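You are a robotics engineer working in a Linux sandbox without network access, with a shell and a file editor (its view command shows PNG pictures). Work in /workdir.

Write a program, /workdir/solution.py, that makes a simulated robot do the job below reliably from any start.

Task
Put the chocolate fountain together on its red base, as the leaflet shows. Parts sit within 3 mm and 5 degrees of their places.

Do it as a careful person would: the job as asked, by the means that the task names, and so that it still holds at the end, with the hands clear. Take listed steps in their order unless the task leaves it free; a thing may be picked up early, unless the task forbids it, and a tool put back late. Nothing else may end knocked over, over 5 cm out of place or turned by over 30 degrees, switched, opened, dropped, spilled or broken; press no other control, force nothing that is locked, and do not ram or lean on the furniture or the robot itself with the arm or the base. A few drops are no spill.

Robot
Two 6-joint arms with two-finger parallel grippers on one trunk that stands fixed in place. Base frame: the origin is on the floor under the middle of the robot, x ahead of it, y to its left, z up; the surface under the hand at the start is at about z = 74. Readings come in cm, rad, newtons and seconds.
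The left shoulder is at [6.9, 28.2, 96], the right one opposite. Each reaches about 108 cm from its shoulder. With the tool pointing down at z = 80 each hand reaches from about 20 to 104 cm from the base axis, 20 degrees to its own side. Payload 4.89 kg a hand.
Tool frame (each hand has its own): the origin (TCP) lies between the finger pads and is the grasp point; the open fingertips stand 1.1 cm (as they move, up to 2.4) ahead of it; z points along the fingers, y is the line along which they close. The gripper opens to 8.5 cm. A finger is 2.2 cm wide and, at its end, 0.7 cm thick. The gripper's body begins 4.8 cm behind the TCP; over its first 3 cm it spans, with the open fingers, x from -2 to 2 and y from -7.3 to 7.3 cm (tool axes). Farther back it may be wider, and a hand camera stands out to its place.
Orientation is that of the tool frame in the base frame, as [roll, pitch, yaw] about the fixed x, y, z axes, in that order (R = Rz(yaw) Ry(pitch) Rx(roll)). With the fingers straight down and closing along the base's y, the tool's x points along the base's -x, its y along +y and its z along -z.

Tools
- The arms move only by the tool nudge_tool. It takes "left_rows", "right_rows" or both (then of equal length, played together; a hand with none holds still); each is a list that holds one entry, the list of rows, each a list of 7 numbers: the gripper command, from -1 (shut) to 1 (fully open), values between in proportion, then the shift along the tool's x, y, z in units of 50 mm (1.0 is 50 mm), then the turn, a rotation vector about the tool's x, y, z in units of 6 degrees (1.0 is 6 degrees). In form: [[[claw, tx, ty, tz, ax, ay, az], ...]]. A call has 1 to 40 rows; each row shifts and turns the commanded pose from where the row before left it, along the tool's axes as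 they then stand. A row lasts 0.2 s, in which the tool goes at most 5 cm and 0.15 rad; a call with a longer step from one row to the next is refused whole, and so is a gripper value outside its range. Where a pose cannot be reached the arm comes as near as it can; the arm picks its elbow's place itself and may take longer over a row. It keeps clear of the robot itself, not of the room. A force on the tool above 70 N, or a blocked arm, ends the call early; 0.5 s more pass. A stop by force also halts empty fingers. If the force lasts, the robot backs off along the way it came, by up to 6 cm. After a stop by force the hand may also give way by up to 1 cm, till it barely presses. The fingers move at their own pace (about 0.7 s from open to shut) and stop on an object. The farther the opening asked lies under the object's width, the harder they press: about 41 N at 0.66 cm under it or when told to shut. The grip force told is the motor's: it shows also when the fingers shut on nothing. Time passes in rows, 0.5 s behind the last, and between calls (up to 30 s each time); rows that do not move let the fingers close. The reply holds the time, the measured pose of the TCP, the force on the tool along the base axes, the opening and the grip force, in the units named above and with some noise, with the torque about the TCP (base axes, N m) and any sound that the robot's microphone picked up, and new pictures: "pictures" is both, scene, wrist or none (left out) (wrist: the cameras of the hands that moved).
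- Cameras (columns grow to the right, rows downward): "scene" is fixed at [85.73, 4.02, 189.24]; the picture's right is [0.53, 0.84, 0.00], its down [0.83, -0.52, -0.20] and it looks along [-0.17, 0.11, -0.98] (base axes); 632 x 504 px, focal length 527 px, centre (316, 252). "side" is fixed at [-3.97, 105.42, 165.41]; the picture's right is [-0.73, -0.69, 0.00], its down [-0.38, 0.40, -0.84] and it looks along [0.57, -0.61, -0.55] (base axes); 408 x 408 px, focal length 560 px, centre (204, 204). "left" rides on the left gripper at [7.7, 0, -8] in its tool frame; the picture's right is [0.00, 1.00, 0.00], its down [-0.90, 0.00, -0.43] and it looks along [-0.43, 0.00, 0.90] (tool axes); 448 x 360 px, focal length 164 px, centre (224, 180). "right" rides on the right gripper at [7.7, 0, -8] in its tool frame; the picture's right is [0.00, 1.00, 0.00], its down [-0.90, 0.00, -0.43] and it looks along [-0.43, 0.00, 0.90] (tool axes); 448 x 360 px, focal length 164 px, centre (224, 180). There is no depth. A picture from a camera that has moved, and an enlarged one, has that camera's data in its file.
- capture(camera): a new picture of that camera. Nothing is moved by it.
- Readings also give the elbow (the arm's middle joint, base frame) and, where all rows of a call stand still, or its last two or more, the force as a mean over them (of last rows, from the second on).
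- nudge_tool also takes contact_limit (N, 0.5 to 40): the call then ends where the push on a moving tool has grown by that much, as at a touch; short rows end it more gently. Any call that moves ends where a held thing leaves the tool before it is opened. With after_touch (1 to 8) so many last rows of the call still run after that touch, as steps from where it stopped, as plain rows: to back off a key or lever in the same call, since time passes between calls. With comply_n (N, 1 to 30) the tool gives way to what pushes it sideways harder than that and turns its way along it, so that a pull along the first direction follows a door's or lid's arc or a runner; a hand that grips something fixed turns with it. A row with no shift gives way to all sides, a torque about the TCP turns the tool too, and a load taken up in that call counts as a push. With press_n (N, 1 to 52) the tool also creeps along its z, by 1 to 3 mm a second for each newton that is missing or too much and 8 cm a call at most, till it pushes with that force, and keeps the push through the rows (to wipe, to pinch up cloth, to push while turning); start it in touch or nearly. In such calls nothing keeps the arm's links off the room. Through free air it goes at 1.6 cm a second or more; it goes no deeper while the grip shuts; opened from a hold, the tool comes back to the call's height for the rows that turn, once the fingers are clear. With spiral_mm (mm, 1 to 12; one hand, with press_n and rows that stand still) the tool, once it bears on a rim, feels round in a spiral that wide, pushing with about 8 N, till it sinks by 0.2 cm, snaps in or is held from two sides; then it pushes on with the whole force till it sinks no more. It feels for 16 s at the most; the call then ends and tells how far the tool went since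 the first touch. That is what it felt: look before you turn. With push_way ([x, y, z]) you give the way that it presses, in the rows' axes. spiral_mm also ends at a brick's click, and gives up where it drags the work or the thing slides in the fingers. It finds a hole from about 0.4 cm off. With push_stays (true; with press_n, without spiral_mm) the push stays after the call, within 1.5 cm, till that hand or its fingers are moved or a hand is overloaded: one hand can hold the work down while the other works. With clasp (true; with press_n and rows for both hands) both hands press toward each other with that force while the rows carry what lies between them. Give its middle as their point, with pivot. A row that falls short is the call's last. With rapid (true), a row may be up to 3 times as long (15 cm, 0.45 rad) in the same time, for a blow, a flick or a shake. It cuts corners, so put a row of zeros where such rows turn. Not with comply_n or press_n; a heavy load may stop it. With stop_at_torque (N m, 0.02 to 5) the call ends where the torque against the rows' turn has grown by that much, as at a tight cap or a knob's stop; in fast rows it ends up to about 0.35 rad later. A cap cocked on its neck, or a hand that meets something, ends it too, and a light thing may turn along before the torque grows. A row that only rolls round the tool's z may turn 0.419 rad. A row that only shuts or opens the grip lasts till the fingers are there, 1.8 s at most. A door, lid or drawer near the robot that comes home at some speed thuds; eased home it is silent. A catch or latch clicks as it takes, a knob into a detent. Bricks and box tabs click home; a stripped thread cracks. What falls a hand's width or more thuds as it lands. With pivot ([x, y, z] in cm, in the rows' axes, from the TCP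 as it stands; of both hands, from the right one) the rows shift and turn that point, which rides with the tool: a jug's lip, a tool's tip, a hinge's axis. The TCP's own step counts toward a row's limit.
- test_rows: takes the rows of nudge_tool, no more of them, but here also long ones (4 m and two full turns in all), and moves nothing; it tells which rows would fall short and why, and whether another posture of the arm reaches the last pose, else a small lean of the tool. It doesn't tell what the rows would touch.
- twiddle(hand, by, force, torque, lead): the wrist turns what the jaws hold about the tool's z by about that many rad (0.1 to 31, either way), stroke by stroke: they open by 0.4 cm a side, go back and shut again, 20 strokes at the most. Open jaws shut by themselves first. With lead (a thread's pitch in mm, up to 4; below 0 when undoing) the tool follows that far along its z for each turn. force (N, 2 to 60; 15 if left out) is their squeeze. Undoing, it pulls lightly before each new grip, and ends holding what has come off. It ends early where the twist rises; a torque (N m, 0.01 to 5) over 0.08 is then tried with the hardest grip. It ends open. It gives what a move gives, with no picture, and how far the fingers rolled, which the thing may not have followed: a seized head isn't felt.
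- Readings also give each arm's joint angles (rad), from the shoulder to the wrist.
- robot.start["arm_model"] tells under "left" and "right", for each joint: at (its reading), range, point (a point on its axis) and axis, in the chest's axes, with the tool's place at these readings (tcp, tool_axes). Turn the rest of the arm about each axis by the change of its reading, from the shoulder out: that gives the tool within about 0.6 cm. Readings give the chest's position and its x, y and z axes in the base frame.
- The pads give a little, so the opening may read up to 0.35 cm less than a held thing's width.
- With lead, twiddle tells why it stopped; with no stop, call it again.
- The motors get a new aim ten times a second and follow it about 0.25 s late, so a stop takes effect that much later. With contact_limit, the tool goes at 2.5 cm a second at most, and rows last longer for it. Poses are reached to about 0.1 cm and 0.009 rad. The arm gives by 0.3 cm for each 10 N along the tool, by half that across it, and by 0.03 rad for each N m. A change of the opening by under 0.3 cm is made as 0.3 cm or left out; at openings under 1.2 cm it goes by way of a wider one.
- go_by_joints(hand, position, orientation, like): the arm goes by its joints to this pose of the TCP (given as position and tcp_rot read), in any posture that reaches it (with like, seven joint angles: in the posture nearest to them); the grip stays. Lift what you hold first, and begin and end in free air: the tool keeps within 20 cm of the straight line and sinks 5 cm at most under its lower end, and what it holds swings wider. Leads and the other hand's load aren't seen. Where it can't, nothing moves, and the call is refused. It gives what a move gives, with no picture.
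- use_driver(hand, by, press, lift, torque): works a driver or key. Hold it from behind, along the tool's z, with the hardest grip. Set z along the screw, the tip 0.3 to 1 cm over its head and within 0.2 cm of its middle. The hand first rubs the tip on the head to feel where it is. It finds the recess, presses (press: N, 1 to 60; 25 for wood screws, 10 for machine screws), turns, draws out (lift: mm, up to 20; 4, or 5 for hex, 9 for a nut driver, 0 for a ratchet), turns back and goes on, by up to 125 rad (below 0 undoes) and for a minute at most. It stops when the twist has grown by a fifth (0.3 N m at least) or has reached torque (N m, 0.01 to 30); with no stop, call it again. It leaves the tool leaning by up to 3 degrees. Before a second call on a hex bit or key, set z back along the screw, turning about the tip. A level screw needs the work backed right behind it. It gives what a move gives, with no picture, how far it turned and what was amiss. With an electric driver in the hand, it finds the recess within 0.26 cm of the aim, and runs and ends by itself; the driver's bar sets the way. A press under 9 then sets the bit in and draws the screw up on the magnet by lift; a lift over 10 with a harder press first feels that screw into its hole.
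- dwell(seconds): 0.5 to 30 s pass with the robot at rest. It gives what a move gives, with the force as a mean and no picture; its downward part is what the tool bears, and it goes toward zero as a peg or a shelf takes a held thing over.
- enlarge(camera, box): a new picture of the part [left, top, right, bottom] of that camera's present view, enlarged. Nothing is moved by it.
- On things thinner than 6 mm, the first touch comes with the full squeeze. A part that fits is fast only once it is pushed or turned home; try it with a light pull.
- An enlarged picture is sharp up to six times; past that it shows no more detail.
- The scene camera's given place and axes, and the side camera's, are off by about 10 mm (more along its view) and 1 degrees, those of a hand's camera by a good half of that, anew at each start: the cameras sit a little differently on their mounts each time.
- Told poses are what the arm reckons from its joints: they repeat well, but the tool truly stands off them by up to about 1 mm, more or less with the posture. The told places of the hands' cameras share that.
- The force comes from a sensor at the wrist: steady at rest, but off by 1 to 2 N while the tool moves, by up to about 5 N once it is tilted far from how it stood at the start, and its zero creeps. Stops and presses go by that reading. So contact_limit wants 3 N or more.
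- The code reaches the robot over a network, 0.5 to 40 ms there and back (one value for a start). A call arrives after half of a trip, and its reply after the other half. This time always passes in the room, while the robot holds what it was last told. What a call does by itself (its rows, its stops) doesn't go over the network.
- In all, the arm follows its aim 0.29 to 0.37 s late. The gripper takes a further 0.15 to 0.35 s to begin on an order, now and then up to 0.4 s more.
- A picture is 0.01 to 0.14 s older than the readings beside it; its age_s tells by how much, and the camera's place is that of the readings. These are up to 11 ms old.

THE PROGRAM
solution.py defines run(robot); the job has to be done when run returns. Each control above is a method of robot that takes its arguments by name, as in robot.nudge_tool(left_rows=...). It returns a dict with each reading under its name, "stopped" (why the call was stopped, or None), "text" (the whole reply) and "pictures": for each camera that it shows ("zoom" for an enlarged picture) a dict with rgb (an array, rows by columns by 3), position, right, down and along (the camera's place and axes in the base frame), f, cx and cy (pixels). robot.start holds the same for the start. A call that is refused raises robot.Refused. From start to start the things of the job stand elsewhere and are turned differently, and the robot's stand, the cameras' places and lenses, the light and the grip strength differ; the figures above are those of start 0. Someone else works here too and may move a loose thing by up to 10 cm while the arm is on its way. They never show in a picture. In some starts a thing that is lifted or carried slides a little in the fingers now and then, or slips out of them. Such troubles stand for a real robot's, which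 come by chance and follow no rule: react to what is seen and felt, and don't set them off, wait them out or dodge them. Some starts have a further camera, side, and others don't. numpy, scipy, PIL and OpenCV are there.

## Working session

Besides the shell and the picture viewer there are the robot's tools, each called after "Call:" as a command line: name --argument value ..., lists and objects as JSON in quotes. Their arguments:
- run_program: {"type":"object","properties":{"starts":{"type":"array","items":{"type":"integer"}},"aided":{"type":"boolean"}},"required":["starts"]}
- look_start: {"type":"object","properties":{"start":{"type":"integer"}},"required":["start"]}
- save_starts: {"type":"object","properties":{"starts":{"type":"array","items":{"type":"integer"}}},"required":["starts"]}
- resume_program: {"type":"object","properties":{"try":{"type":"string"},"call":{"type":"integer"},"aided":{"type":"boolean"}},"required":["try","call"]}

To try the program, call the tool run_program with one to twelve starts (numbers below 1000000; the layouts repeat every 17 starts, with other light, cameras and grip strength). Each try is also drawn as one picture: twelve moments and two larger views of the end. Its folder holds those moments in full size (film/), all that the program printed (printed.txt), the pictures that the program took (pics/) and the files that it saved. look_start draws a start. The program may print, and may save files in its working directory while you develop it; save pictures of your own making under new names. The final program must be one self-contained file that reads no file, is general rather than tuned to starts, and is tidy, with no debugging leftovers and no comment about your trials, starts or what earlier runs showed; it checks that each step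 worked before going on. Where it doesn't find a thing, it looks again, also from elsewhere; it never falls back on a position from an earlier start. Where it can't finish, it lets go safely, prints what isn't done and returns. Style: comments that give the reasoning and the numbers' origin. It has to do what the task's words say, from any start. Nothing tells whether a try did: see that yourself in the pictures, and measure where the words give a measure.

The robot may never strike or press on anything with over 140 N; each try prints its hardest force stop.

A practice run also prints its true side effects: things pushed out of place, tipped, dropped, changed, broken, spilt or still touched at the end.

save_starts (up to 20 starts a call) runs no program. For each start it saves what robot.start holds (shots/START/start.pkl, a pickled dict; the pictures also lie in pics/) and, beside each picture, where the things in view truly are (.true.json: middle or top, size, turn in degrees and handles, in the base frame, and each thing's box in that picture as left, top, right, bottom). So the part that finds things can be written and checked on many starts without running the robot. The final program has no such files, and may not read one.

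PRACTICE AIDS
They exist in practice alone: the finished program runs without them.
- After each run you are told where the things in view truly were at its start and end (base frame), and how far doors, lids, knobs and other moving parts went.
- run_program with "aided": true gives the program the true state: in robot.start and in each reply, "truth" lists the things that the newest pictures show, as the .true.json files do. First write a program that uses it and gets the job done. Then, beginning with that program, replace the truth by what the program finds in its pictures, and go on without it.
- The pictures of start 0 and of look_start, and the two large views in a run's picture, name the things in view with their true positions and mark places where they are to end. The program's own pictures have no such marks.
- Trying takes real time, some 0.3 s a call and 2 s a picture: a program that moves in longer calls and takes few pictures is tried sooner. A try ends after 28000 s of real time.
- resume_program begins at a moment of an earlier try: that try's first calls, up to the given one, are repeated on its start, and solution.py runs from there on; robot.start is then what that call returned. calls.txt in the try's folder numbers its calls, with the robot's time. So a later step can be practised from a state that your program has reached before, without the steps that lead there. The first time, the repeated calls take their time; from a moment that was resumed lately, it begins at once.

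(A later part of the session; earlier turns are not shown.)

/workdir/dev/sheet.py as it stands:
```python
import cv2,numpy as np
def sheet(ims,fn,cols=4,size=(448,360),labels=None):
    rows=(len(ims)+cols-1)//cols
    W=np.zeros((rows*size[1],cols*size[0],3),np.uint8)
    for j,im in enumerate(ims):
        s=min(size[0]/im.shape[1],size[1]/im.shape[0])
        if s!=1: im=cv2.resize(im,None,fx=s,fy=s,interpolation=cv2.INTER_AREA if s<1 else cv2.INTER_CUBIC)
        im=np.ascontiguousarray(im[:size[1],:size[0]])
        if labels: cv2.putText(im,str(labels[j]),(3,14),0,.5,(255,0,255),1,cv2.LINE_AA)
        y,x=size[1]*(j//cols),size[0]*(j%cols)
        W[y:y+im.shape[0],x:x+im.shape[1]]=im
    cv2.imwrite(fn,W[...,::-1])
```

```bash
cd /workdir/runs/007_start0 && ls | head -20 | tr '\n' ' '; cut -c1-210 log.txt | sed -n 1,125p
```

```text
calls.txt film film.png log.txt m001.jpg m002.jpg m003.jpg m004.jpg m005.jpg m006.jpg m007.jpg m008.jpg m009.jpg m010.jpg m011.jpg m012.jpg m013.jpg m014.jpg m015.jpg m016.jpg [   0.0 c0] BEGIN
[   3.5 c1]    left 14 rows  at [ 30.02  61.99 111.95] off [ 0.2 -0.1 -0.5]mm rot [ 2.   -4.85 -0.41] F [ 0.3 -0.1 -0.1] open 8.51 
[   7.6 c2]    right 17 rows  at [ 29.97 -61.93 112.04] off [-0.3  0.7  0.4]mm rot [-0.19 -1.15  0.41] F [-0.4 -0.1  0. ] open 8.51 
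[   7.6 c3] SURVEY
[   7.6 c3] PARK
[   7.6 c12]   m001 scene basin s=0.91 n=446 sp=0.5 mid=[ 72.32 -11.92  74.1 ] d=[-0.28 -0.38 -1.45] ax=[ 2.4  -2.3  99.94] ERR [-1.18 -0.42 -2.5 ] tilt 0
[   7.6 c13]   m002 scene base s=0.86 n=451 sp=0.5 mid=[70.35  9.58 78.04] d=[-0.38  0.21 -1.98] ax=[ 1.37  0.69 99.99] ERR [-1.15 -0.42 -2.46] tilt 0
[   7.6 c14]   m003 scene large tier s=0.97 n=184 sp=0.5 mid=[75.84 29.52 74.78] d=[-0.08 -0.06 -0.85] ax=[ 1.12  0.64 99.99] ERR [-1.16 -0.48 -2.42] tilt 0
[   7.6 c15]   m004 scene medium tier s=0.97 n=158 sp=0.5 mid=[64.37 42.97 74.7 ] d=[-0.1   0.24 -0.84] ax=[ 1.02  0.53 99.99] ERR [-1.13 -0.53 -2.3 ] tilt 0
[   7.6 c16]   m005 scene small tier s=0.99 n=137 sp=0.5 mid=[54.8  25.99 74.18] d=[-0.1   0.05 -0.28] ax=[-23.28   0.55  97.25] ERR [-1.2  -0.41 -2.62] tilt 14
[   7.6 c17]   m006 scene column s=0.85 n=415 sp=0.5 mid=[ 78.44 -28.86  81.6 ] d=[-0.01 -0.14 -0.64] ax=[ 1.1   0.57 99.99] ERR [-1.06 -0.36 -2.2 ] tilt 0
[   7.6 c18]   m007 scene crown s=0.94 n=246 sp=0.5 mid=[77.32 51.19 74.07] d=[-0.07  0.28 -0.64] ax=[ 1.27  0.47 99.99] ERR [-1.18 -0.51 -2.63] tilt 0
[   7.6 c19]   m008 scene other s=0.92 n=235 sp=0.5 mid=[ 63.05 -25.25  81.57] d=[-0.41 -0.5  -1.78] ax=[ 0.98  0.51 99.99]
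[   7.6 c19] CALIBRATE
[   7.6 c21]   m009 scene basin s=0.97 n=380 sp=1.5 mid=[ 72.33 -11.91  74.15] d=[-0.27 -0.33 -2.4 ] ax=[ 2.1  -2.6  99.94] ERR [-1.17 -0.41 -2.45] tilt 0
[   7.6 c22]   m010 scene base s=0.80 n=389 sp=1.5 mid=[70.37  9.58 78.02] d=[-0.32  0.12 -2.48] ax=[ 0.7   0.97 99.99] ERR [-1.13 -0.42 -2.48] tilt 0
[   7.6 c23]   m011 scene large tier s=0.96 n=181 sp=1.5 mid=[75.87 29.46 75.03] d=[-0.19  0.49 -2.22] ax=[ 1.13  0.89 99.99] ERR [-1.13 -0.54 -2.17] tilt 0
[  24.7 c24]    left 24 rows  at [ 70.55   6.73 100.12] off [-0.32  0.12 -0.15]mm rot [ 0.   -1.47  1.58] F [-0.2 -0.5  0.9] open 8.51 
[  24.7 c25]   m012 left basin s=0.74 n=348 sp=1.5 mid=[ 72.97 -11.26  76.61] d=[0.36 0.32 0.06] ax=[ -0.36   0.4  100.  ] ERR [-0.53  0.24  0.01] tilt 0
[  24.7 c26]   m013 left base s=0.89 n=286 sp=1.5 mid=[70.9  10.16 80.33] d=[ 0.2   0.71 -0.17] ax=[-0.22  1.07 99.99] ERR [-0.6   0.16 -0.17] tilt 0
[  24.7 c27]   m014 left large tier s=0.96 n=231 sp=1.5 mid=[76.39 30.22 76.92] d=[ 0.33  1.25 -0.33] ax=[ -0.1   0.7 100. ] ERR [-0.61  0.22 -0.28] tilt 0
[  29.7 c28]    left 14 rows  at [ 60.1   15.52 100.  ] off [0.08 0.7  0.  ]mm rot [-0.32  0.19 -4.15] F [0.6 0.3 0.2] open 8.51 
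[  29.7 c29]   m015 left basin s=0.66 n=412 sp=1.5 mid=[ 73.31 -11.66  76.48] d=[ 0.7  -0.08 -0.07] ax=[-1.1   0.43 99.99] ERR [-0.19 -0.16 -0.12] tilt 0
[  29.7 c30]   m016 left base s=0.79 n=291 sp=1.5 mid=[71.28  9.72 80.32] d=[ 0.59  0.27 -0.18] ax=[ -0.58  -0.07 100.  ] ERR [-0.22 -0.28 -0.18] tilt 0
[  29.7 c31]   m017 left large tier s=0.95 n=245 sp=1.5 mid=[76.64 29.82 77.05] d=[ 0.58  0.85 -0.2 ] ax=[ -0.57   0.01 100.  ] ERR [-0.36 -0.18 -0.15] tilt 0
[  34.2 c32]    left 11 rows  at [ 73.36   8.66 100.13] off [ 0.5   0.18 -0.05]mm rot [ 0.64 -3.28  0.59] F [ 0.4  0.4 -1.1] open 8.51 
[  34.2 c33]   m018 left basin s=0.70 n=313 sp=1.5 mid=[ 73.27 -11.72  76.44] d=[ 0.67 -0.14 -0.11] ax=[ -0.76   0.07 100.  ] ERR [-0.23 -0.22 -0.16] tilt 0
[  34.2 c34]   m019 left base s=0.79 n=305 sp=1.5 mid=[71.19  9.72 80.47] d=[ 0.5   0.26 -0.03] ax=[ -0.18  -0.1  100.  ] ERR [-0.31 -0.28 -0.03] tilt 0
[  34.2 c35]   m020 left large tier s=0.97 n=248 sp=1.5 mid=[76.7  29.78 77.13] d=[ 0.64  0.81 -0.12] ax=[ -0.35  -0.14 100.  ] ERR [-0.3  -0.22 -0.07] tilt 0
[  39.3 c36]    left 14 rows  at [ 72.2   11.85 100.11] off [ 0.43  0.75 -0.25]mm rot [ 3.54 -5.87  1.78] F [ 0.   0.6 -1.7] open 8.51 
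[  39.3 c37]   m021 left basin s=0.75 n=358 sp=1.5 mid=[ 73.69 -11.58  76.28] d=[ 1.08  0.01 -0.27] ax=[  0.02  -0.32 100.  ] ERR [ 0.19 -0.08 -0.32] tilt 0
[  39.3 c38]   m022 left base s=0.83 n=311 sp=1.5 mid=[71.7   9.9  80.28] d=[ 1.01  0.45 -0.22] ax=[-0.11 -1.58 99.99] ERR [ 0.2  -0.1  -0.22] tilt 0
[  39.3 c39]   m023 left large tier s=0.94 n=258 sp=1.5 mid=[77.15 29.96 77.15] d=[ 1.09  0.99 -0.1 ] ax=[  0.38  -0.68 100.  ] ERR [ 0.15 -0.04 -0.05] tilt 0
[  44.0 c40]    left 12 rows  at [63.85 -2.55 99.98] off [ 0.47  0.08 -0.2 ]mm rot [ 3.16 -1.03  1.26] F [ 0.1 -0.5  0.7] open 8.51 
[  44.0 c41]   m024 left basin s=0.70 n=292 sp=1.5 mid=[ 73.68 -11.56  76.15] d=[ 1.08  0.02 -0.4 ] ax=[-0.98 -0.56 99.99] ERR [ 0.18 -0.06 -0.45] tilt 0
[  44.0 c42]   m025 left base s=0.72 n=283 sp=1.5 mid=[71.67  9.95 80.25] d=[ 0.98  0.49 -0.25] ax=[ -0.25  -0.56 100.  ] ERR [ 0.17 -0.05 -0.25] tilt 0
[  44.0 c43]   m026 left large tier s=0.93 n=225 sp=1.5 mid=[77.13 29.99 77.08] d=[ 1.07  1.02 -0.17] ax=[ -0.27  -0.47 100.  ] ERR [ 0.13 -0.01 -0.12] tilt 0
[  51.0 c44]    left 24 rows  at [ 30.08  62.08 112.  ] off [0.8 0.8 0. ]mm rot [-1.22 -1.03 -1.41] F [ 0.6  0.2 -0.3] open 8.51 
[  56.8 c45]    right 24 rows  at [ 74.2   -4.01 100.02] off [ 0.14 -0.77  0.2 ]mm rot [-2.99 -0.27 -3.66] F [ 0.3 -0.5 -0.1] open 8.51 
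[  56.8 c46]   m027 right basin s=0.80 n=263 sp=1.5 mid=[ 73.9  -10.95  75.79] d=[ 1.3   0.63 -0.76] ax=[-0.28 -1.07 99.99] ERR [ 0.4   0.55 -0.81] tilt 0
[  56.8 c47]   m028 right base s=0.79 n=274 sp=1.5 mid=[71.88 10.55 79.88] d=[ 1.19  1.09 -0.62] ax=[  0.25   0.86 100.  ] ERR [ 0.38  0.55 -0.62] tilt 0
[  56.8 c48]   m029 right large tier s=0.90 n=233 sp=1.5 mid=[77.37 30.57 76.37] d=[ 1.31  1.61 -0.88] ax=[  0.01   0.71 100.  ] ERR [ 0.37  0.57 -0.83] tilt 0
[  61.7 c49]    right 14 rows  at [ 62.69   9.83 100.  ] off [ 0.29 -0.27 -0.  ]mm rot [-0.82  3.03 -3.02] F [1.  0.4 0.5] open 8.51 
[  61.7 c50]   m030 right basin s=0.78 n=333 sp=1.5 mid=[ 74.28 -11.2   76.06] d=[ 1.67  0.38 -0.49] ax=[-0.88  0.62 99.99] ERR [ 0.78  0.3  -0.54] tilt 0
[  61.7 c51]   m031 right base s=0.87 n=317 sp=1.5 mid=[72.33 10.34 79.94] d=[ 1.63  0.89 -0.56] ax=[ -0.88  -0.31 100.  ] ERR [ 0.83  0.34 -0.56] tilt 0
[  61.7 c52]   m032 right large tier s=0.94 n=231 sp=1.5 mid=[77.83 30.32 76.61] d=[ 1.78  1.35 -0.64] ax=[ -0.22   0.36 100.  ] ERR [ 0.83  0.32 -0.59] tilt 0
[  66.8 c53]    right 14 rows  at [ 62.06   0.8  100.  ] off [ 0.13 -0.16  0.  ]mm rot [-7.12 -1.48  1.64] F [ 0.8 -0.3 -0.8] open 8.51 
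[  66.8 c54]   m033 right basin s=0.75 n=371 sp=1.5 mid=[ 74.33 -11.5   76.03] d=[ 1.73  0.09 -0.52] ax=[ -0.67   0.56 100.  ] ERR [ 0.83  0.   -0.57] tilt 0
[  66.8 c55]   m034 right base s=0.73 n=287 sp=1.5 mid=[72.36 10.04 80.01] d=[ 1.66  0.58 -0.49] ax=[  0.66   0.66 100.  ] ERR [ 0.86  0.04 -0.49] tilt 0
[  66.8 c56]   m035 right large tier s=0.97 n=238 sp=1.5 mid=[77.9  30.05 76.53] d=[ 1.84  1.08 -0.72] ax=[  0.32   0.52 100.  ] ERR [ 0.9   0.05 -0.67] tilt 0
[  72.5 c57]    right 17 rows  at [ 72.57   7.58 100.11] off [-0.11  0.09 -0.22]mm rot [-2.34  2.34 -1.8 ] F [ 0.9 -0.5 -0.1] open 8.51 
[  72.5 c58]   m036 right basin s=0.74 n=241 sp=1.5 mid=[ 73.09 -11.85  75.85] d=[ 0.48 -0.27 -0.7 ] ax=[  0.41  -0.39 100.  ] ERR [-0.41 -0.35 -0.75] tilt 0
[  72.5 c59]   m037 right base s=0.83 n=321 sp=1.5 mid=[71.13  9.55 79.72] d=[ 0.44  0.1  -0.78] ax=[  0.79   0.49 100.  ] ERR [-0.37 -0.45 -0.78] tilt 0
[  72.5 c60]   m038 right large tier s=0.95 n=262 sp=1.5 mid=[76.63 29.6  76.35] d=[ 0.58  0.63 -0.9 ] ax=[  0.68   0.02 100.  ] ERR [-0.37 -0.4  -0.85] tilt 0
[  76.8 c61]    right 11 rows  at [60.08 15.52 99.96] off [-0.27 -0.51 -0.4 ]mm rot [ 3.87  0.07 -0.6 ] F [ 0.5 -0.2  0. ] open 8.51 
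[  76.8 c62]   m039 right basin s=0.68 n=399 sp=1.5 mid=[ 73.72 -12.21  76.05] d=[ 1.11 -0.63 -0.5 ] ax=[ -0.13   0.21 100.  ] ERR [ 0.22 -0.71 -0.55] tilt 0
[  76.8 c63]   m040 right base s=0.77 n=283 sp=1.5 mid=[71.86  9.2  79.95] d=[ 1.17 -0.25 -0.55] ax=[  0.56  -0.14 100.  ] ERR [ 0.36 -0.8  -0.55] tilt 0
[  76.8 c64]   m041 right large tier s=0.95 n=234 sp=1.5 mid=[77.31 29.26 76.67] d=[ 1.25  0.29 -0.58] ax=[  0.36  -0.21 100.  ] ERR [ 0.31 -0.74 -0.53] tilt 0
[  76.8 c64] misfits [0.75 0.11 0.34 2.41 3.43 2.41 1.03 0.64 0.84 0.4  0.6  0.32 1.41 2.04 1.   0.2  1.01 0.76 1.72 0.63 0.56 1.02 0.9  1.47 0.94 0.77 1.1  0.86 0.7  0.89 1.41 0.95 0.82]
[  76.8 c64] mount right [ 0.46 -0.18 -0.84] [-4.89  4.01 -2.03]
[  76.8 c64] mount left [ 0.49  0.35 -0.14] [ 6.89 -4.07 -0.14]
[  76.8 c64] mount scene [ 0.25 -0.31 -2.62] [-3.92  6.43 -3.25]
[  76.8 c64] mark base [71.46 10.05 80.54] [  0.1    0.02 100.  ]
[  76.8 c64] mark basin [ 73.49 -11.43  76.58] [ -0.31   0.04 100.  ]
[  76.8 c64] mark large tier [76.91 30.1  77.2 ] [  0.17   0.07 100.  ]
[  76.8 c64] PLAN basin
[  76.8 c64]   plan: right 40 3.2 None cpu 0.9
[  76.8 c64] FETCH right basin 
[  85.0 c65]    right 13 rows  at [74.28 -9.5  96.46] off [ 0.34 -0.83  0.21]mm rot [-2.43  1.28  0.86] F [-0.4 -0.8  0.1] open 8.51 
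[  85.0 c65] CHECK_NEIGHBOURS right 
[  85.0 c66]   m042 right basin s=0.83 n=390 sp=0.6 mid=[ 73.47 -11.51  76.36] d=[-0.02 -0.08 -0.22] ax=[-0.19  1.01 99.99] ERR [-0.03 -0.01 -0.24] tilt 0
[  85.0 c67]   m043 right auger s=0.80 n=146 sp=0.6 mid=[ 63.91 -25.12  83.18] d=[0.02 0.07 0.38] ax=[ -0.21  -0.64 100.  ] ERR [-0.09 -0.12 -0.22] tilt 0
[  88.0 c68]    right 7 rows  at [ 76.74 -13.88  87.12] off [-0.06 -1.33 -0.23]mm rot [-2.43  1.28  0.86] F [-0.2 -0.5  0.4] open 8.51 
[  89.5 c69]    right 1 rows  at [ 76.74 -13.87  87.12] off [-0.06 -1.23 -0.23]mm rot [-2.43  1.28  0.86] F [-0.1 -0.4  0.3] open 5.21 
[  89.5 c70]   m044 right basin s=0.70 n=355 sp=0.6 mid=[ 73.43 -11.49  76.55] d=[-0.06 -0.06 -0.04] ax=[  0.22  -0.36 100.  ] ERR [-0.07  0.01 -0.05] tilt 0
[  91.8 c71]    right 5 rows  at [ 76.48 -14.29  87.05] off [ 0.38 -1.07 -0.38]mm rot [-2.79 -3.1  -2.23] F [ 0.2 -0.3 -0.4] open 5.24 
[  93.5 c72]    right 5 rows  at [ 75.01 -13.01  81.93] off [-0.23 -0.89  0.06]mm rot [-1.46 -1.61 -2.23] F [ 0.5 -0.7 -0.3] open 5.21 
[  93.5 c73]   m045 right basin s=0.69 n=360 sp=0.25 mid=[ 73.46 -11.5   76.59] d=[ 0.03 -0.01  0.05] ax=[  0.23  -0.3  100.  ] ERR [-0.04  0.   -0.01] tilt 0
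[  95.1 c74]    right 3 rows  at [ 74.95 -12.84  81.48] off [ 0.15 -0.26 -0.21]mm rot [-2.16 -3.24 -2.23] F [ 0.6 -0.2  0.6] open 5.21 
[  97.4 c75]    right 8 rows {'contact_limit': 8.0} at [ 74.16 -12.23  78.72] off [-0.05 -1.03  0.36]mm rot [-2.16 -3.24 -2.23] F [-0.1 -0.5  0.1] open 5.21 
[  99.5 c76]    right 1 rows  at [ 74.14 -12.22  78.74] off [-0.25 -0.93  0.56]mm rot [-5.79 -1.33 -3.89] F [ 2.3 -1.6  4. ] open 3.33 
[ 101.8 c77]    right 8 rows  at [ 74.16 -12.18  83.69] off [-0.05 -0.53  0.06]mm rot [-2.16 -3.24 -4.23] F [ 0.3 -1.  -2.2] open 3.28 
[ 101.8 c78]   m046 right basin s=0.68 n=346 sp=0.25 mid=[ 73.35 -11.51  81.58] d=[-0.14 -0.06  0.03] ax=[ -0.2   -0.73 100.  ] ERR [-0.05 -0.01  0.08] tilt 0
[ 101.8 c78] SEAT right
[ 106.7 c79]    right 16 rows  at [72.08  9.16 91.77] off [ 0.01 -0.4   0.15]mm rot [ 0.64 -0.15  1.72] F [ 0.6 -0.7 -1.7] open 3.28 
[ 106.7 c80]   m047 right base s=0.95 n=141 sp=0.3 mid=[71.48 10.01 80.61] d=[ 0.02 -0.04  0.07] ax=[  0.18   0.02 100.  ] ERR [-0.02  0.01  0.11] tilt 0
[ 106.7 c80] LINE_UP right 6.2
[ 108.3 c81]    right 3 rows  at [72.11  9.13 92.56] off [ 0.12 -0.33  0.05]mm rot [-0.2   1.15  1.28] F [ 0.1 -0.5 -2.8] open 3.28 
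[ 109.5 c82]    right 3 rows  at [72.12  9.16 91.8 ] off [ 0.22 -0.03  0.45]mm rot [ 0.64 -0.15  0.  ] F [-0.1 -0.1 -2.3] open 3.28 
[ 109.5 c83]   m048 right basin s=0.68 n=345 sp=0.25 mid=[71.52  9.99 89.71] d=[ 0.02 -0.02  0.02] ax=[ -0.06  -0.11 100.  ] ERR [ 0.02 -0.01  0.01] tilt 0
[ 109.5 c84]   m049 right base s=0.94 n=141 sp=0.15 mid=[71.49 10.01 80.62] d=[0.01 0.   0.09] ax=[  0.24  -0.01 100.  ] ERR [-0.01  0.01  0.12] tilt 0
[ 112.6 c85]    right 9 rows {'contact_limit': 4.0} at [72.06  9.18 88.82] off [-0.14 -0.06  0.87]mm rot [ 1.07 -0.58 -0.  ] F [ 0.1 -0.3 -1.4] open 3.28 
[ 112.6 c85] LINE_UP right 2.4
[ 113.9 c86]    right 3 rows  at [72.06  9.18 88.82] off [-0.14 -0.06  0.87]mm rot [ 1.07 -0.58 -0.  ] F [ 0.2 -0.3 -1.7] open 3.28 
[ 115.2 c87]    right 3 rows  at [72.08  9.1  87.98] off [ 0.06 -0.86  0.47]mm rot [0.23 0.71 1.28] F [ 0.4 -0.6 -2.1] open 3.28 
[ 115.2 c88]   m050 right basin s=0.67 n=345 sp=0.25 mid=[71.47  9.97 85.88] d=[-0.01  0.04 -0.  ] ax=[ -0.08  -0.1  100.  ] ERR [-0.03 -0.03  0.08] tilt 0
[ 115.2 c89]   m051 right base s=0.91 n=169 sp=0.15 mid=[71.47 10.01 80.61] d=[-0.01 -0.    0.08] ax=[  0.07   0.01 100.  ] ERR [-0.03  0.01  0.11] tilt 0
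[ 115.2 c89] ENTER right
[ 117.1 c90]    right 3 rows  at [72.08  9.1  87.98] off [-0.03 -0.45  0.45]mm rot [ 1.04 -0.83  0.  ] F [ 0.5 -0.5 -2. ] open 3.28 
[ 118.6 c91]    right 4 rows  at [72.12  9.08 87.09] off [ 0.37 -0.65  1.05]mm rot [ 3.55 -1.03 -1.28] F [-0.3 -0.4 -1.9] open 3.28 
[ 120.2 c92]    right 5 rows {'contact_limit': 8.0} at [72.09  9.1  85.84] off [ 0.07 -0.45  0.12]mm rot [ 1.88 -0.28 -2.  ] F [-0.4  0.9 -1.8] open 3.28 
[ 121.6 c93]    STOPPED stopped in row 4 (right hand): the force on the tool changed by as much as was asked; the commanded pose now lies on the row's line, as far along as the tool got
[ 121.6 c93]    right 6 rows {'contact_limit': 4.0} at [72.07  9.1  85.74] off [-0.13 -0.45  6.12]mm rot [ 1.88 -0.28 -2.  ] F [ 0.5 -0.3  0.8] open 3.28 stopped in row 4 (right hand): the force on the tool cha
[ 121.6 c93] LET_GO right
[ 122.8 c94]    right 1 rows  at [72.07  9.1  85.73] off [ 0.   0.  -0.1]mm rot [0. 0. 0.] F [ 0.2 -0.7  0.4] open 5.43 
[ 124.5 c95]    right 5 rows  at [72.49  8.46 87.62] off [ 0.43 -0.72 -0.  ]mm rot [0. 0. 0.] F [ 0.1  0.1 -0.5] open 5.43 
[ 126.4 c96]    right 6 rows  at [73.75  6.48 94.25] off [-0.16 -0.62  0.5 ]mm rot [ 0.83 -1.29 -1.28] F [-0.1 -0.3 -1.1] open 5.43 
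[ 126.4 c97]   m052 right basin s=0.67 n=366 sp=0.25 mid=[71.44  9.97 83.55] d=[-0.01 -0.   -0.1 ] ax=[  0.35  -0.82 100.  ] ERR [-0.06  0.07 -0.05] tilt 0
[ 126.4 c97] PLAN auger
[ 126.4 c97]   plan: right 10 1.4 None cpu 2.9
[ 126.4 c97] FETCH right auger 
[ 133.2 c98]    right 13 rows  at [ 64.34 -26.19 100.23] off [ 0.51 -0.7   0.36]mm rot [ 3.96 -0.06  1.87] F [ 0.2  0.8 -0.5] open 5.43 
[ 133.2 c98] CHECK_NEIGHBOURS right 
[ 133.2 c99]   m053 right column s=0.83 n=269 sp=0.6 mid=[ 79.53 -28.45  83.73] d=[-0.04  0.01 -0.07] ax=[  0.12  -0.02 100.  ] ERR [ 0.03  0.05 -0.07] tilt 0
[ 133.2 c100]   m054 right auger s=0.70 n=180 sp=0.6 mid=[ 63.99 -24.96  83.41] d=[0.1  0.23 0.61] ax=[ -0.08  -0.29 100.  ] ERR [-0.01  0.04  0.01] tilt 0
[ 135.8 c101]    right 5 rows  at [ 64.34 -26.18 100.22] off [ 0.51 -0.6   0.26]mm rot [ 3.96 -0.06  1.87] F [ 0.2  1.  -0.6] open 5.43 
[ 137.1 c102]    right 1 rows  at [ 64.35 -26.17 100.22] off [ 0.61 -0.5   0.26]mm rot [-3.18  4.58  1.08] F [ 0.1  0.3 -0.6] open 3.44 
[ 137.1 c103]   m055 right auger s=0.66 n=185 sp=0.6 mid=[ 63.97 -24.97  83.4 ] d=[0.08 0.22 0.6 ] ax=[  0.03  -0.36 100.  ] ERR [-0.03  0.03 -0.  ] tilt 0
[ 139.6 c104]    right 5 rows  at [ 64.31 -26.03 100.82] off [ 0.07 -0.54  0.31]mm rot [-0.87  2.32  4.48] F [ 0.6  0.2 -0.9] open 3.44 
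[ 141.3 c105]    right 5 rows  at [ 64.19 -25.55  95.36] off [ 0.43 -0.38  0.5 ]mm rot [-0.87  2.32  4.48] F [ 0.3 -0.4  0. ] open 3.44 
[ 141.3 c106]   m056 right auger s=0.79 n=236 sp=0.25 mid=[ 64.   -24.97  83.44] d=[ 0.02 -0.    0.04] ax=[ -0.03  -0.33 100.  ] ERR [-0.    0.03  0.04] tilt 0
[ 143.1 c107]    right 3 rows  at [ 64.15 -25.56  94.88] off [-0.01 -0.91  0.29]mm rot [0.68 5.45 4.84] F [ 0.1 -0.1  0.3] open 3.44 
[ 145.4 c108]    right 8 rows {'contact_limit': 8.0} at [ 64.05 -25.23  91.9 ] off [-0.17 -0.13  0.37]mm rot [-0.57  2.94  4.48] F [ 0.1 -1.   0. ] open 3.44 
[ 146.8 c109]    right 1 rows  at [ 64.05 -25.23  91.93] off [-0.17 -0.13  0.67]mm rot [-2.39 -0.99 -3.08] F [ 0.3 -0.3  0.2] open 1.40 
[ 149.1 c110]    right 8 rows  at [ 64.04 -25.23  96.93] off [-0.27 -0.13  0.67]mm rot [-2.39 -1.   -1.08] F [ 0.5 -0.2 -1.3] open 1.40 
```

```bash
cd /workdir/runs/007_start0 && sed -n '126,$p' log.txt | grep -v "rows  at" | cut -c1-200 | sed 's/stopped in row.*//' ; tail -22 log.txt | grep rows | cut -c1-150
```

```text
[ 149.1 c111]   m057 right auger s=0.79 n=188 sp=0.25 mid=[ 63.98 -24.97  88.42] d=[-0.01 -0.   -0.02] ax=[ -0.21  -0.01 100.  ] ERR [-0.02  0.03  0.02] tilt 0
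[ 149.1 c111] SEAT right
[ 154.8 c113]   m058 right basin s=0.70 n=394 sp=0.3 mid=[71.49  9.9  83.47] d=[ 0.04 -0.06  0.03] ax=[  0.14   0.13 100.  ] ERR [-0.01  0.   -0.13] tilt 0
[ 154.8 c113] LINE_UP right 4.2
[ 157.7 c116]   m059 right auger s=0.75 n=189 sp=0.25 mid=[71.43  9.89 95.78] d=[-0.03 -0.04 -0.03] ax=[ -0.07  -0.19 100.  ] ERR [ 0.03 -0.01 -0.02] tilt 0
[ 157.7 c117]   m060 right basin s=0.69 n=401 sp=0.15 mid=[71.49  9.86 83.44] d=[ 0.   -0.04  0.01] ax=[  0.13   0.16 100.  ] ERR [-0.01 -0.04 -0.16] tilt 0
[ 157.7 c117] ENTER right
[ 162.9 c120]    right 5 rows {'contact_limit': 8.0} at [ 71.34   9.69 100.63] off [-0.57  0.21 -0.01]mm rot [ 1.89 -0.69  0.  ] F [ 0.1  0.1 -0.6] open 1.40 
[ 164.6 c121]    STOPPED 
[ 164.6 c121]    right 6 rows {'contact_limit': 4.0} at [ 71.36   9.7  100.14] off [-0.37  0.31  2.09]mm rot [ 1.89 -0.69  0.  ] F [0.  0.6 1. ] open 1.40 
[ 164.6 c121] LET_GO right
[ 169.4 c125]   m061 right auger s=0.77 n=180 sp=0.25 mid=[71.51  9.95 91.61] d=[0.06 0.04 0.02] ax=[ -0.15  -0.07 100.  ] ERR [ 0.01 -0.05  0.01] tilt 0
[ 169.4 c125] PLAN column
[ 169.4 c125]   plan: right 20 3.02 None cpu 2.6
[ 169.4 c125] FETCH right column 
[ 176.5 c126] CHECK_NEIGHBOURS right 
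[ 176.5 c127]   m062 right column s=0.85 n=449 sp=0.6 mid=[ 79.51 -28.48  83.97] d=[-0.06 -0.02  0.17] ax=[  0.11   0.3  100.  ] ERR [0.01 0.02 0.17] tilt 0
[ 179.9 c130]   m063 right column s=0.84 n=449 sp=0.6 mid=[ 79.54 -28.49  84.18] d=[-0.03 -0.03  0.38] ax=[  0.6    0.51 100.  ] ERR [0.04 0.01 0.38] tilt 0
[ 184.1 c133]   m064 right column s=0.77 n=510 sp=0.25 mid=[ 79.54 -28.48  83.95] d=[ 0.01  0.01 -0.23] ax=[  0.32   0.21 100.  ] ERR [0.04 0.02 0.15] tilt 0
[ 188.1 c135]    right 8 rows {'contact_limit': 8.0} at [ 79.21 -28.81  92.25] off [-0.63 -0.39 -0.16]mm rot [-0.58  4.11  0.52] F [ 0.5 -0.4 -1. ] open 5.04 
[ 192.2 c138]   m065 right column s=0.74 n=406 sp=0.25 mid=[ 79.54 -28.46  88.75] d=[ 0.01  0.   -0.18] ax=[ -0.07   0.1  100.  ] ERR [ 0.04  0.04 -0.05] tilt 0
[ 192.2 c138] SEAT right
[ 197.6 c140]   m066 right basin s=0.84 n=365 sp=0.3 mid=[71.47  9.93 83.38] d=[-0.02  0.07 -0.06] ax=[  0.16   0.09 100.  ] ERR [-0.03  0.03 -0.22] tilt 0
[ 197.6 c140] LINE_UP right 19.3
[ 200.9 c143]   m067 right column s=0.76 n=377 sp=0.25 mid=[ 71.4    9.98 110.22] d=[-0.02  0.02 -0.  ] ax=[  0.61  -0.21 100.  ] ERR [ 0.   -0.02  0.02] tilt 0
[ 200.9 c144]   m068 right basin s=0.69 n=344 sp=0.15 mid=[71.48  9.96 83.48] d=[0.01 0.03 0.04] ax=[ -0.    -0.05 100.  ] ERR [-0.02  0.06 -0.12] tilt 0
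[ 209.1 c145]    right 33 rows {'contact_limit': 4.0} at [ 71.22   9.68 103.63] off [-0.33  1.5  -0.49]mm rot [ 1.13  4.51 -0.67] F [-0.2  0.6 -2. ] open 3.08 
[ 209.1 c145] LINE_UP right 3.4
[ 211.6 c148]   m069 right column s=0.76 n=392 sp=0.25 mid=[71.35 10.09 94.31] d=[-0.01  0.01 -0.01] ax=[  0.58  -0.17 100.  ] ERR [0.05 0.09 0.01] tilt 0
[ 211.6 c149]   m070 right basin s=0.72 n=320 sp=0.15 mid=[71.51  9.95 83.31] d=[ 0.04 -0.01 -0.13] ax=[ -0.06   0.01 100.  ] ERR [ 0.01  0.05 -0.29] tilt 0
[ 211.6 c149] ENTER right
[ 217.1 c152]    right 7 rows {'contact_limit': 8.0} at [71.24  9.67 99.85] off [-0.5   1.53 -1.23]mm rot [-0.57  3.87  0.99] F [ 0.6 -0.5 -2.4] open 3.08 
[ 218.6 c153]    STOPPED 
[ 218.6 c153]    right 6 rows {'contact_limit': 4.0} at [71.2   9.63 99.67] off [-0.9   1.13  3.97]mm rot [ 3.73 -0.72  0.33] F [ 0.2  0.6 -1.2] open 3.08 
[ 218.6 c153] LET_GO right
[ 223.6 c157]   m071 right column s=0.75 n=433 sp=0.25 mid=[71.39 10.12 91.2 ] d=[-0.04  0.03  0.03] ax=[  0.28  -0.56 100.  ] ERR [-0.01  0.02  0.  ] tilt 0
[ 223.6 c157] PLAN large tier
[ 223.6 c157]   plan: left 50 5.2 None cpu 0.7
[ 223.6 c157] FETCH left large tier 
[ 235.7 c159] CHECK_NEIGHBOURS left 
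[ 235.7 c160]   m072 left large tier s=0.94 n=285 sp=0.6 mid=[76.96 30.18 77.13] d=[ 0.06  0.09 -0.07] ax=[  0.47  -0.15 100.  ] ERR [-0.04  0.18 -0.07] tilt 0
[ 235.7 c161]   m073 scene medium tier s=0.97 n=254 sp=0.6 mid=[65.37 43.55 77.03] d=[-0.01  0.   -0.02] ax=[  0.52   0.64 100.  ] ERR [-0.13  0.05  0.03] tilt 0
[ 239.7 c164]   m074 left large tier s=0.97 n=288 sp=0.6 mid=[76.94 30.19 77.13] d=[ 0.04  0.09 -0.07] ax=[  0.28  -0.08 100.  ] ERR [-0.06  0.19 -0.07] tilt 0
[ 243.7 c167]   m075 left large tier s=0.96 n=285 sp=0.25 mid=[76.98 30.19 77.15] d=[0.03 0.01 0.02] ax=[  0.31  -0.09 100.  ] ERR [-0.02  0.19 -0.05] tilt 0
[ 247.6 c169]    left 8 rows {'contact_limit': 8.0} at [77.23 30.91 80.24] off [-0.45  0.44  0.23]mm rot [-3.9  -1.58  2.78] F [ 0.6  2.2 -2.1] open 7.25 
[ 252.0 c172]   m076 left large tier s=0.96 n=293 sp=0.25 mid=[76.92 30.18 82.16] d=[-0.1   0.03  0.03] ax=[  0.02  -0.32 100.  ] ERR [ 0.02  0.18 -0.04] tilt 0
[ 252.0 c172] SEAT left
[ 257.7 c174]   m077 left column s=0.81 n=287 sp=0.3 mid=[71.36 10.18 91.07] d=[-0.03  0.06  0.08] ax=[  0.31   0.28 100.  ] ERR [-0.04  0.08 -0.13] tilt 0
[ 257.7 c174] LINE_UP left 16.1
[ 260.7 c177]   m078 left large tier s=0.94 n=300 sp=0.25 mid=[ 71.3   10.18 104.22] d=[-0.04 -0.05  0.  ] ax=[  0.49   0.17 100.  ] ERR [ 0.    0.18 -0.08] tilt 0
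[ 260.7 c178]   m079 left column s=0.86 n=263 sp=0.15 mid=[71.43 10.28 91.18] d=[0.1  0.12 0.19] ax=[ -0.22  -0.68 100.  ] ERR [ 0.03  0.18 -0.02] tilt 0
[ 264.0 c181]   m080 left large tier s=0.94 n=294 sp=0.25 mid=[ 71.48  10.41 104.23] d=[ 0.02  0.   -0.04] ax=[  0.43   0.15 100.  ] ERR [-0.02  0.11 -0.07] tilt 0
[ 264.0 c182]   m081 left column s=0.84 n=346 sp=0.15 mid=[71.38 10.18 91.07] d=[-0.07 -0.16  0.08] ax=[  0.27   0.22 100.  ] ERR [-0.02  0.08 -0.13] tilt 0
[ 267.3 c185]   m082 left large tier s=0.92 n=298 sp=0.25 mid=[ 71.35  10.25 104.28] d=[0.02 0.02 0.03] ax=[  0.47   0.2  100.  ] ERR [ 0.05  0.15 -0.12] tilt 0
[ 267.3 c186]   m083 left column s=0.84 n=270 sp=0.15 mid=[71.43 10.31 91.16] d=[0.07 0.14 0.17] ax=[ -0.2   -0.69 100.  ] ERR [ 0.03  0.21 -0.04] tilt 0
[ 270.5 c189]   m084 left large tier s=0.93 n=296 sp=0.25 mid=[ 71.45  10.41 104.21] d=[-0.02  0.   -0.02] ax=[  0.44   0.2  100.  ] ERR [ 0.05  0.21 -0.09] tilt 0
[ 270.5 c190]   m085 left column s=0.80 n=342 sp=0.15 mid=[71.37 10.21 91.06] d=[-0.08 -0.16  0.07] ax=[  0.24   0.17 100.  ] ERR [-0.03  0.11 -0.14] tilt 0
[ 270.5 c190] MISHAP in line_up the large tier does not come in line with its seat
[ 270.5 c190] MISHAP in seat the large tier does not come in line with its seat
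[ 270.5 c190] RECOVER
[ 270.5 c190] MISHAP in recover stop
[ 270.5 c190] END
[ 259.4 c175]    left 3 rows  at [ 71.85  10.85 108.1 ] off [-0.15  1.    0.99]mm rot [-1.53  4.78  1.  ] F [ 0.4  1.9 -3.5] open 5.15 
[ 260.7 c176]    left 3 rows  at [ 71.88  10.83 107.3 ] off [0.15 0.8  0.99]mm rot [-0.42  2.95  1.91] F [ 0.1  1.8 -3.3] open 5.15 
[ 262.8 c179]    left 3 rows  at [ 72.04  11.07 108.07] off [0.29 0.9  0.69]mm rot [-1.71  4.85  0.  ] F [ 0.6  1.7 -3.9] open 5.15 
[ 264.0 c180]    left 3 rows  at [ 72.04  11.06 107.35] off [0.29 0.8  1.49]mm rot [-2.49  5.47 -2.  ] F [ 0.8  1.7 -2.7] open 5.15 
[ 266.0 c183]    left 3 rows  at [ 71.91  10.87 108.14] off [0.03 0.68 0.98]mm rot [-2.31  4.87  2.  ] F [ 0.5  1.8 -3.9] open 5.15 
[ 267.3 c184]    left 3 rows  at [ 71.89  10.87 107.37] off [-0.17  0.68  1.28]mm rot [-0.73  3.64  0.  ] F [ 0.5  1.5 -2.9] open 5.15 
[ 269.2 c187]    left 3 rows  at [ 72.01  11.03 108.08] off [0.32 0.5  0.63]mm rot [-1.94  4.76  1.86] F [ 0.3  1.5 -3.4] open 5.15 
[ 270.5 c188]    left 3 rows  at [ 72.01  11.03 107.32] off [0.32 0.5  1.03]mm rot [-1.55  5.27 -0.91] F [ 0.7  1.4 -2.8] open 5.15 
```

```bash
cd /workdir/runs/007_start0 && sed -n '126,$p' log.txt | grep "rows" | cut -c1-150 | sed 's/contact_limit/cl/' | sed -n '16,64p'; cd /workdir && python3 - <<'E'
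import sys;sys.path.insert(0,'dev')
from sheet import *
ns=[46,47,58,68,79,81]
sheet([cv2.imread(f'runs/007_start0/m{n:03d}.jpg')[...,::-1] for n in ns],'pics/a.png',3,labels=ns)
E
```

```text
[ 185.8 c134]    right 3 rows  at [ 78.9  -29.12  95.2 ] off [-0.14  0.21 -0.22]mm rot [-0.58  4.11  0.52] F [ 0.7 -0.4 -0.7] open 5.04 
[ 188.1 c135]    right 8 rows {'cl': 8.0} at [ 79.21 -28.81  92.25] off [-0.63 -0.39 -0.16]mm rot [-0.58  4.11  0.52] F [ 0.5 -0.4 -1. ] op
[ 190.0 c136]    right 1 rows  at [ 79.21 -28.81  92.26] off [-0.63 -0.39 -0.06]mm rot [-0.58  4.11  0.52] F [ 0.7 -0.7 -0.8] open 3.08 
[ 192.2 c137]    right 8 rows  at [ 79.2  -28.79  97.24] off [-0.73 -0.19 -0.26]mm rot [-0.58  4.11  0.52] F [-0.4  0.4 -2.3] open 3.08 
[ 197.6 c139]    right 19 rows  at [ 71.19   5.43 118.7 ] off [-0.61 -0.17 -0.78]mm rot [ 1.62  5.3  -0.63] F [ 0.6  0.2 -1.9] open 3.08 
[ 199.7 c141]    right 5 rows  at [ 71.21   9.55 119.49] off [-0.23  0.34 -0.88]mm rot [ 1.62  5.3  -0.  ] F [ 0.1  0.1 -3. ] open 3.08 
[ 200.9 c142]    right 3 rows  at [ 71.23   9.54 118.71] off [-0.03  0.24 -0.68]mm rot [ 1.62  5.3  -0.  ] F [ 0.5  0.2 -2.1] open 3.08 
[ 209.1 c145]    right 33 rows {'cl': 4.0} at [ 71.22   9.68 103.63] off [-0.33  1.5  -0.49]mm rot [ 1.13  4.51 -0.67] F [-0.2  0.6 -2. ] o
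[ 210.4 c146]    right 3 rows  at [ 71.22   9.68 103.63] off [-0.33  1.5  -0.49]mm rot [ 1.13  4.51 -0.  ] F [ 0.   0.8 -1.7] open 3.08 
[ 211.6 c147]    right 3 rows  at [ 71.17   9.64 102.81] off [-0.83  1.1  -0.69]mm rot [ 1.13  4.51 -0.  ] F [ 0.1 -0.1 -2.2] open 3.08 
[ 213.6 c150]    right 3 rows  at [ 71.17   9.64 102.81] off [-1.2   1.23 -0.76]mm rot [1.69 5.84 0.  ] F [ 0.   0.  -2.1] open 3.08 
[ 215.0 c151]    right 4 rows  at [ 71.23   9.62 101.85] off [-0.6   1.03 -0.86]mm rot [ 0.71  2.06 -0.34] F [ 0.6  0.7 -1.7] open 3.08 
[ 217.1 c152]    right 7 rows {'cl': 8.0} at [71.24  9.67 99.85] off [-0.5   1.53 -1.23]mm rot [-0.57  3.87  0.99] F [ 0.6 -0.5 -2.4] open 
[ 218.6 c153]    right 6 rows {'cl': 4.0} at [71.2   9.63 99.67] off [-0.9   1.13  3.97]mm rot [ 3.73 -0.72  0.33] F [ 0.2  0.6 -1.2] open 
[ 220.1 c154]    right 1 rows  at [71.21  9.64 99.67] off [0.1 0.1 0. ]mm rot [0.92 1.64 0.68] F [ 0.1  0.6 -1.2] open 5.24 
[ 221.7 c155]    right 5 rows  at [ 71.09   9.3  101.66] off [ 0.56 -0.28  0.2 ]mm rot [0.92 1.64 0.68] F [ 0.9 -0.1 -1.3] open 5.24 
[ 223.6 c156]    right 6 rows  at [ 70.47   8.24 108.52] off [ 0.16 -0.32 -0.16]mm rot [0.92 1.64 0.68] F [ 0.3  0.4 -1.3] open 5.24 
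[ 230.9 c158]    right 26 rows  at [ 30.06 -62.03 112.12] off [ 0.6 -0.3  1.2]mm rot [ 0.07  2.56 -2.59] F [ 0.3  0.1 -0.5] open 5.24 
[ 235.7 c159]    left 19 rows  at [78.32 34.46 96.45] off [0.01 0.39 0.1 ]mm rot [-2.19  0.25 -1.69] F [ 0.2  2.5 -2.2] open 8.51 
[ 238.4 c162]    left 6 rows  at [78.32 34.42 88.48] off [ 0.01 -0.01  0.58]mm rot [-2.19  0.25 -1.69] F [ 0.6  1.8 -1.9] open 8.51 
[ 239.7 c163]    left 1 rows  at [78.32 34.42 88.48] off [ 0.01 -0.01  0.58]mm rot [-2.19  0.25 -1.69] F [ 0.6  1.9 -1.9] open 7.25 
[ 242.1 c165]    left 5 rows  at [78.71 34.33 88.41] off [-0.37 -0.25  0.58]mm rot [-2.78 -1.56  2.63] F [ 0.4  2.1 -2.7] open 7.25 
[ 243.7 c166]    left 5 rows  at [77.85 32.22 83.4 ] off [0.23 0.01 0.32]mm rot [-3.7  -1.17  2.63] F [ 0.5  2.2 -2.2] open 7.25 
[ 245.3 c168]    left 3 rows  at [77.73 32.04 82.98] off [-0.47  0.1   0.44]mm rot [-2.94 -1.86  2.63] F [ 0.7  2.  -2.2] open 7.25 
[ 247.6 c169]    left 8 rows {'cl': 8.0} at [77.23 30.91 80.24] off [-0.45  0.44  0.23]mm rot [-3.9  -1.58  2.78] F [ 0.6  2.2 -2.1] open 7
[ 249.7 c170]    left 1 rows  at [77.24 30.92 80.27] off [-0.35  0.54  0.53]mm rot [-4.41 -2.75  2.31] F [ 0.4  2.1 -0.9] open 5.15 
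[ 252.0 c171]    left 8 rows  at [77.28 30.88 85.24] off [0.05 0.14 0.23]mm rot [-4.41 -2.75  2.31] F [ 0.8  2.1 -4.1] open 5.15 
[ 257.7 c173]    left 21 rows  at [ 71.94  10.8  107.31] off [0.14 0.83 1.09]mm rot [-0.74  4.16 -0.9 ] F [ 0.6  1.5 -3. ] open 5.15 
[ 259.4 c175]    left 3 rows  at [ 71.85  10.85 108.1 ] off [-0.15  1.    0.99]mm rot [-1.53  4.78  1.  ] F [ 0.4  1.9 -3.5] open 5.15 
[ 260.7 c176]    left 3 rows  at [ 71.88  10.83 107.3 ] off [0.15 0.8  0.99]mm rot [-0.42  2.95  1.91] F [ 0.1  1.8 -3.3] open 5.15 
[ 262.8 c179]    left 3 rows  at [ 72.04  11.07 108.07] off [0.29 0.9  0.69]mm rot [-1.71  4.85  0.  ] F [ 0.6  1.7 -3.9] open 5.15 
[ 264.0 c180]    left 3 rows  at [ 72.04  11.06 107.35] off [0.29 0.8  1.49]mm rot [-2.49  5.47 -2.  ] F [ 0.8  1.7 -2.7] open 5.15 
[ 266.0 c183]    left 3 rows  at [ 71.91  10.87 108.14] off [0.03 0.68 0.98]mm rot [-2.31  4.87  2.  ] F [ 0.5  1.8 -3.9] open 5.15 
[ 267.3 c184]    left 3 rows  at [ 71.89  10.87 107.37] off [-0.17  0.68  1.28]mm rot [-0.73  3.64  0.  ] F [ 0.5  1.5 -2.9] open 5.15 
[ 269.2 c187]    left 3 rows  at [ 72.01  11.03 108.08] off [0.32 0.5  0.63]mm rot [-1.94  4.76  1.86] F [ 0.3  1.5 -3.4] open 5.15 
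[ 270.5 c188]    left 3 rows  at [ 72.01  11.03 107.32] off [0.32 0.5  1.03]mm rot [-1.55  5.27 -0.91] F [ 0.7  1.4 -2.8] open 5.15 
```

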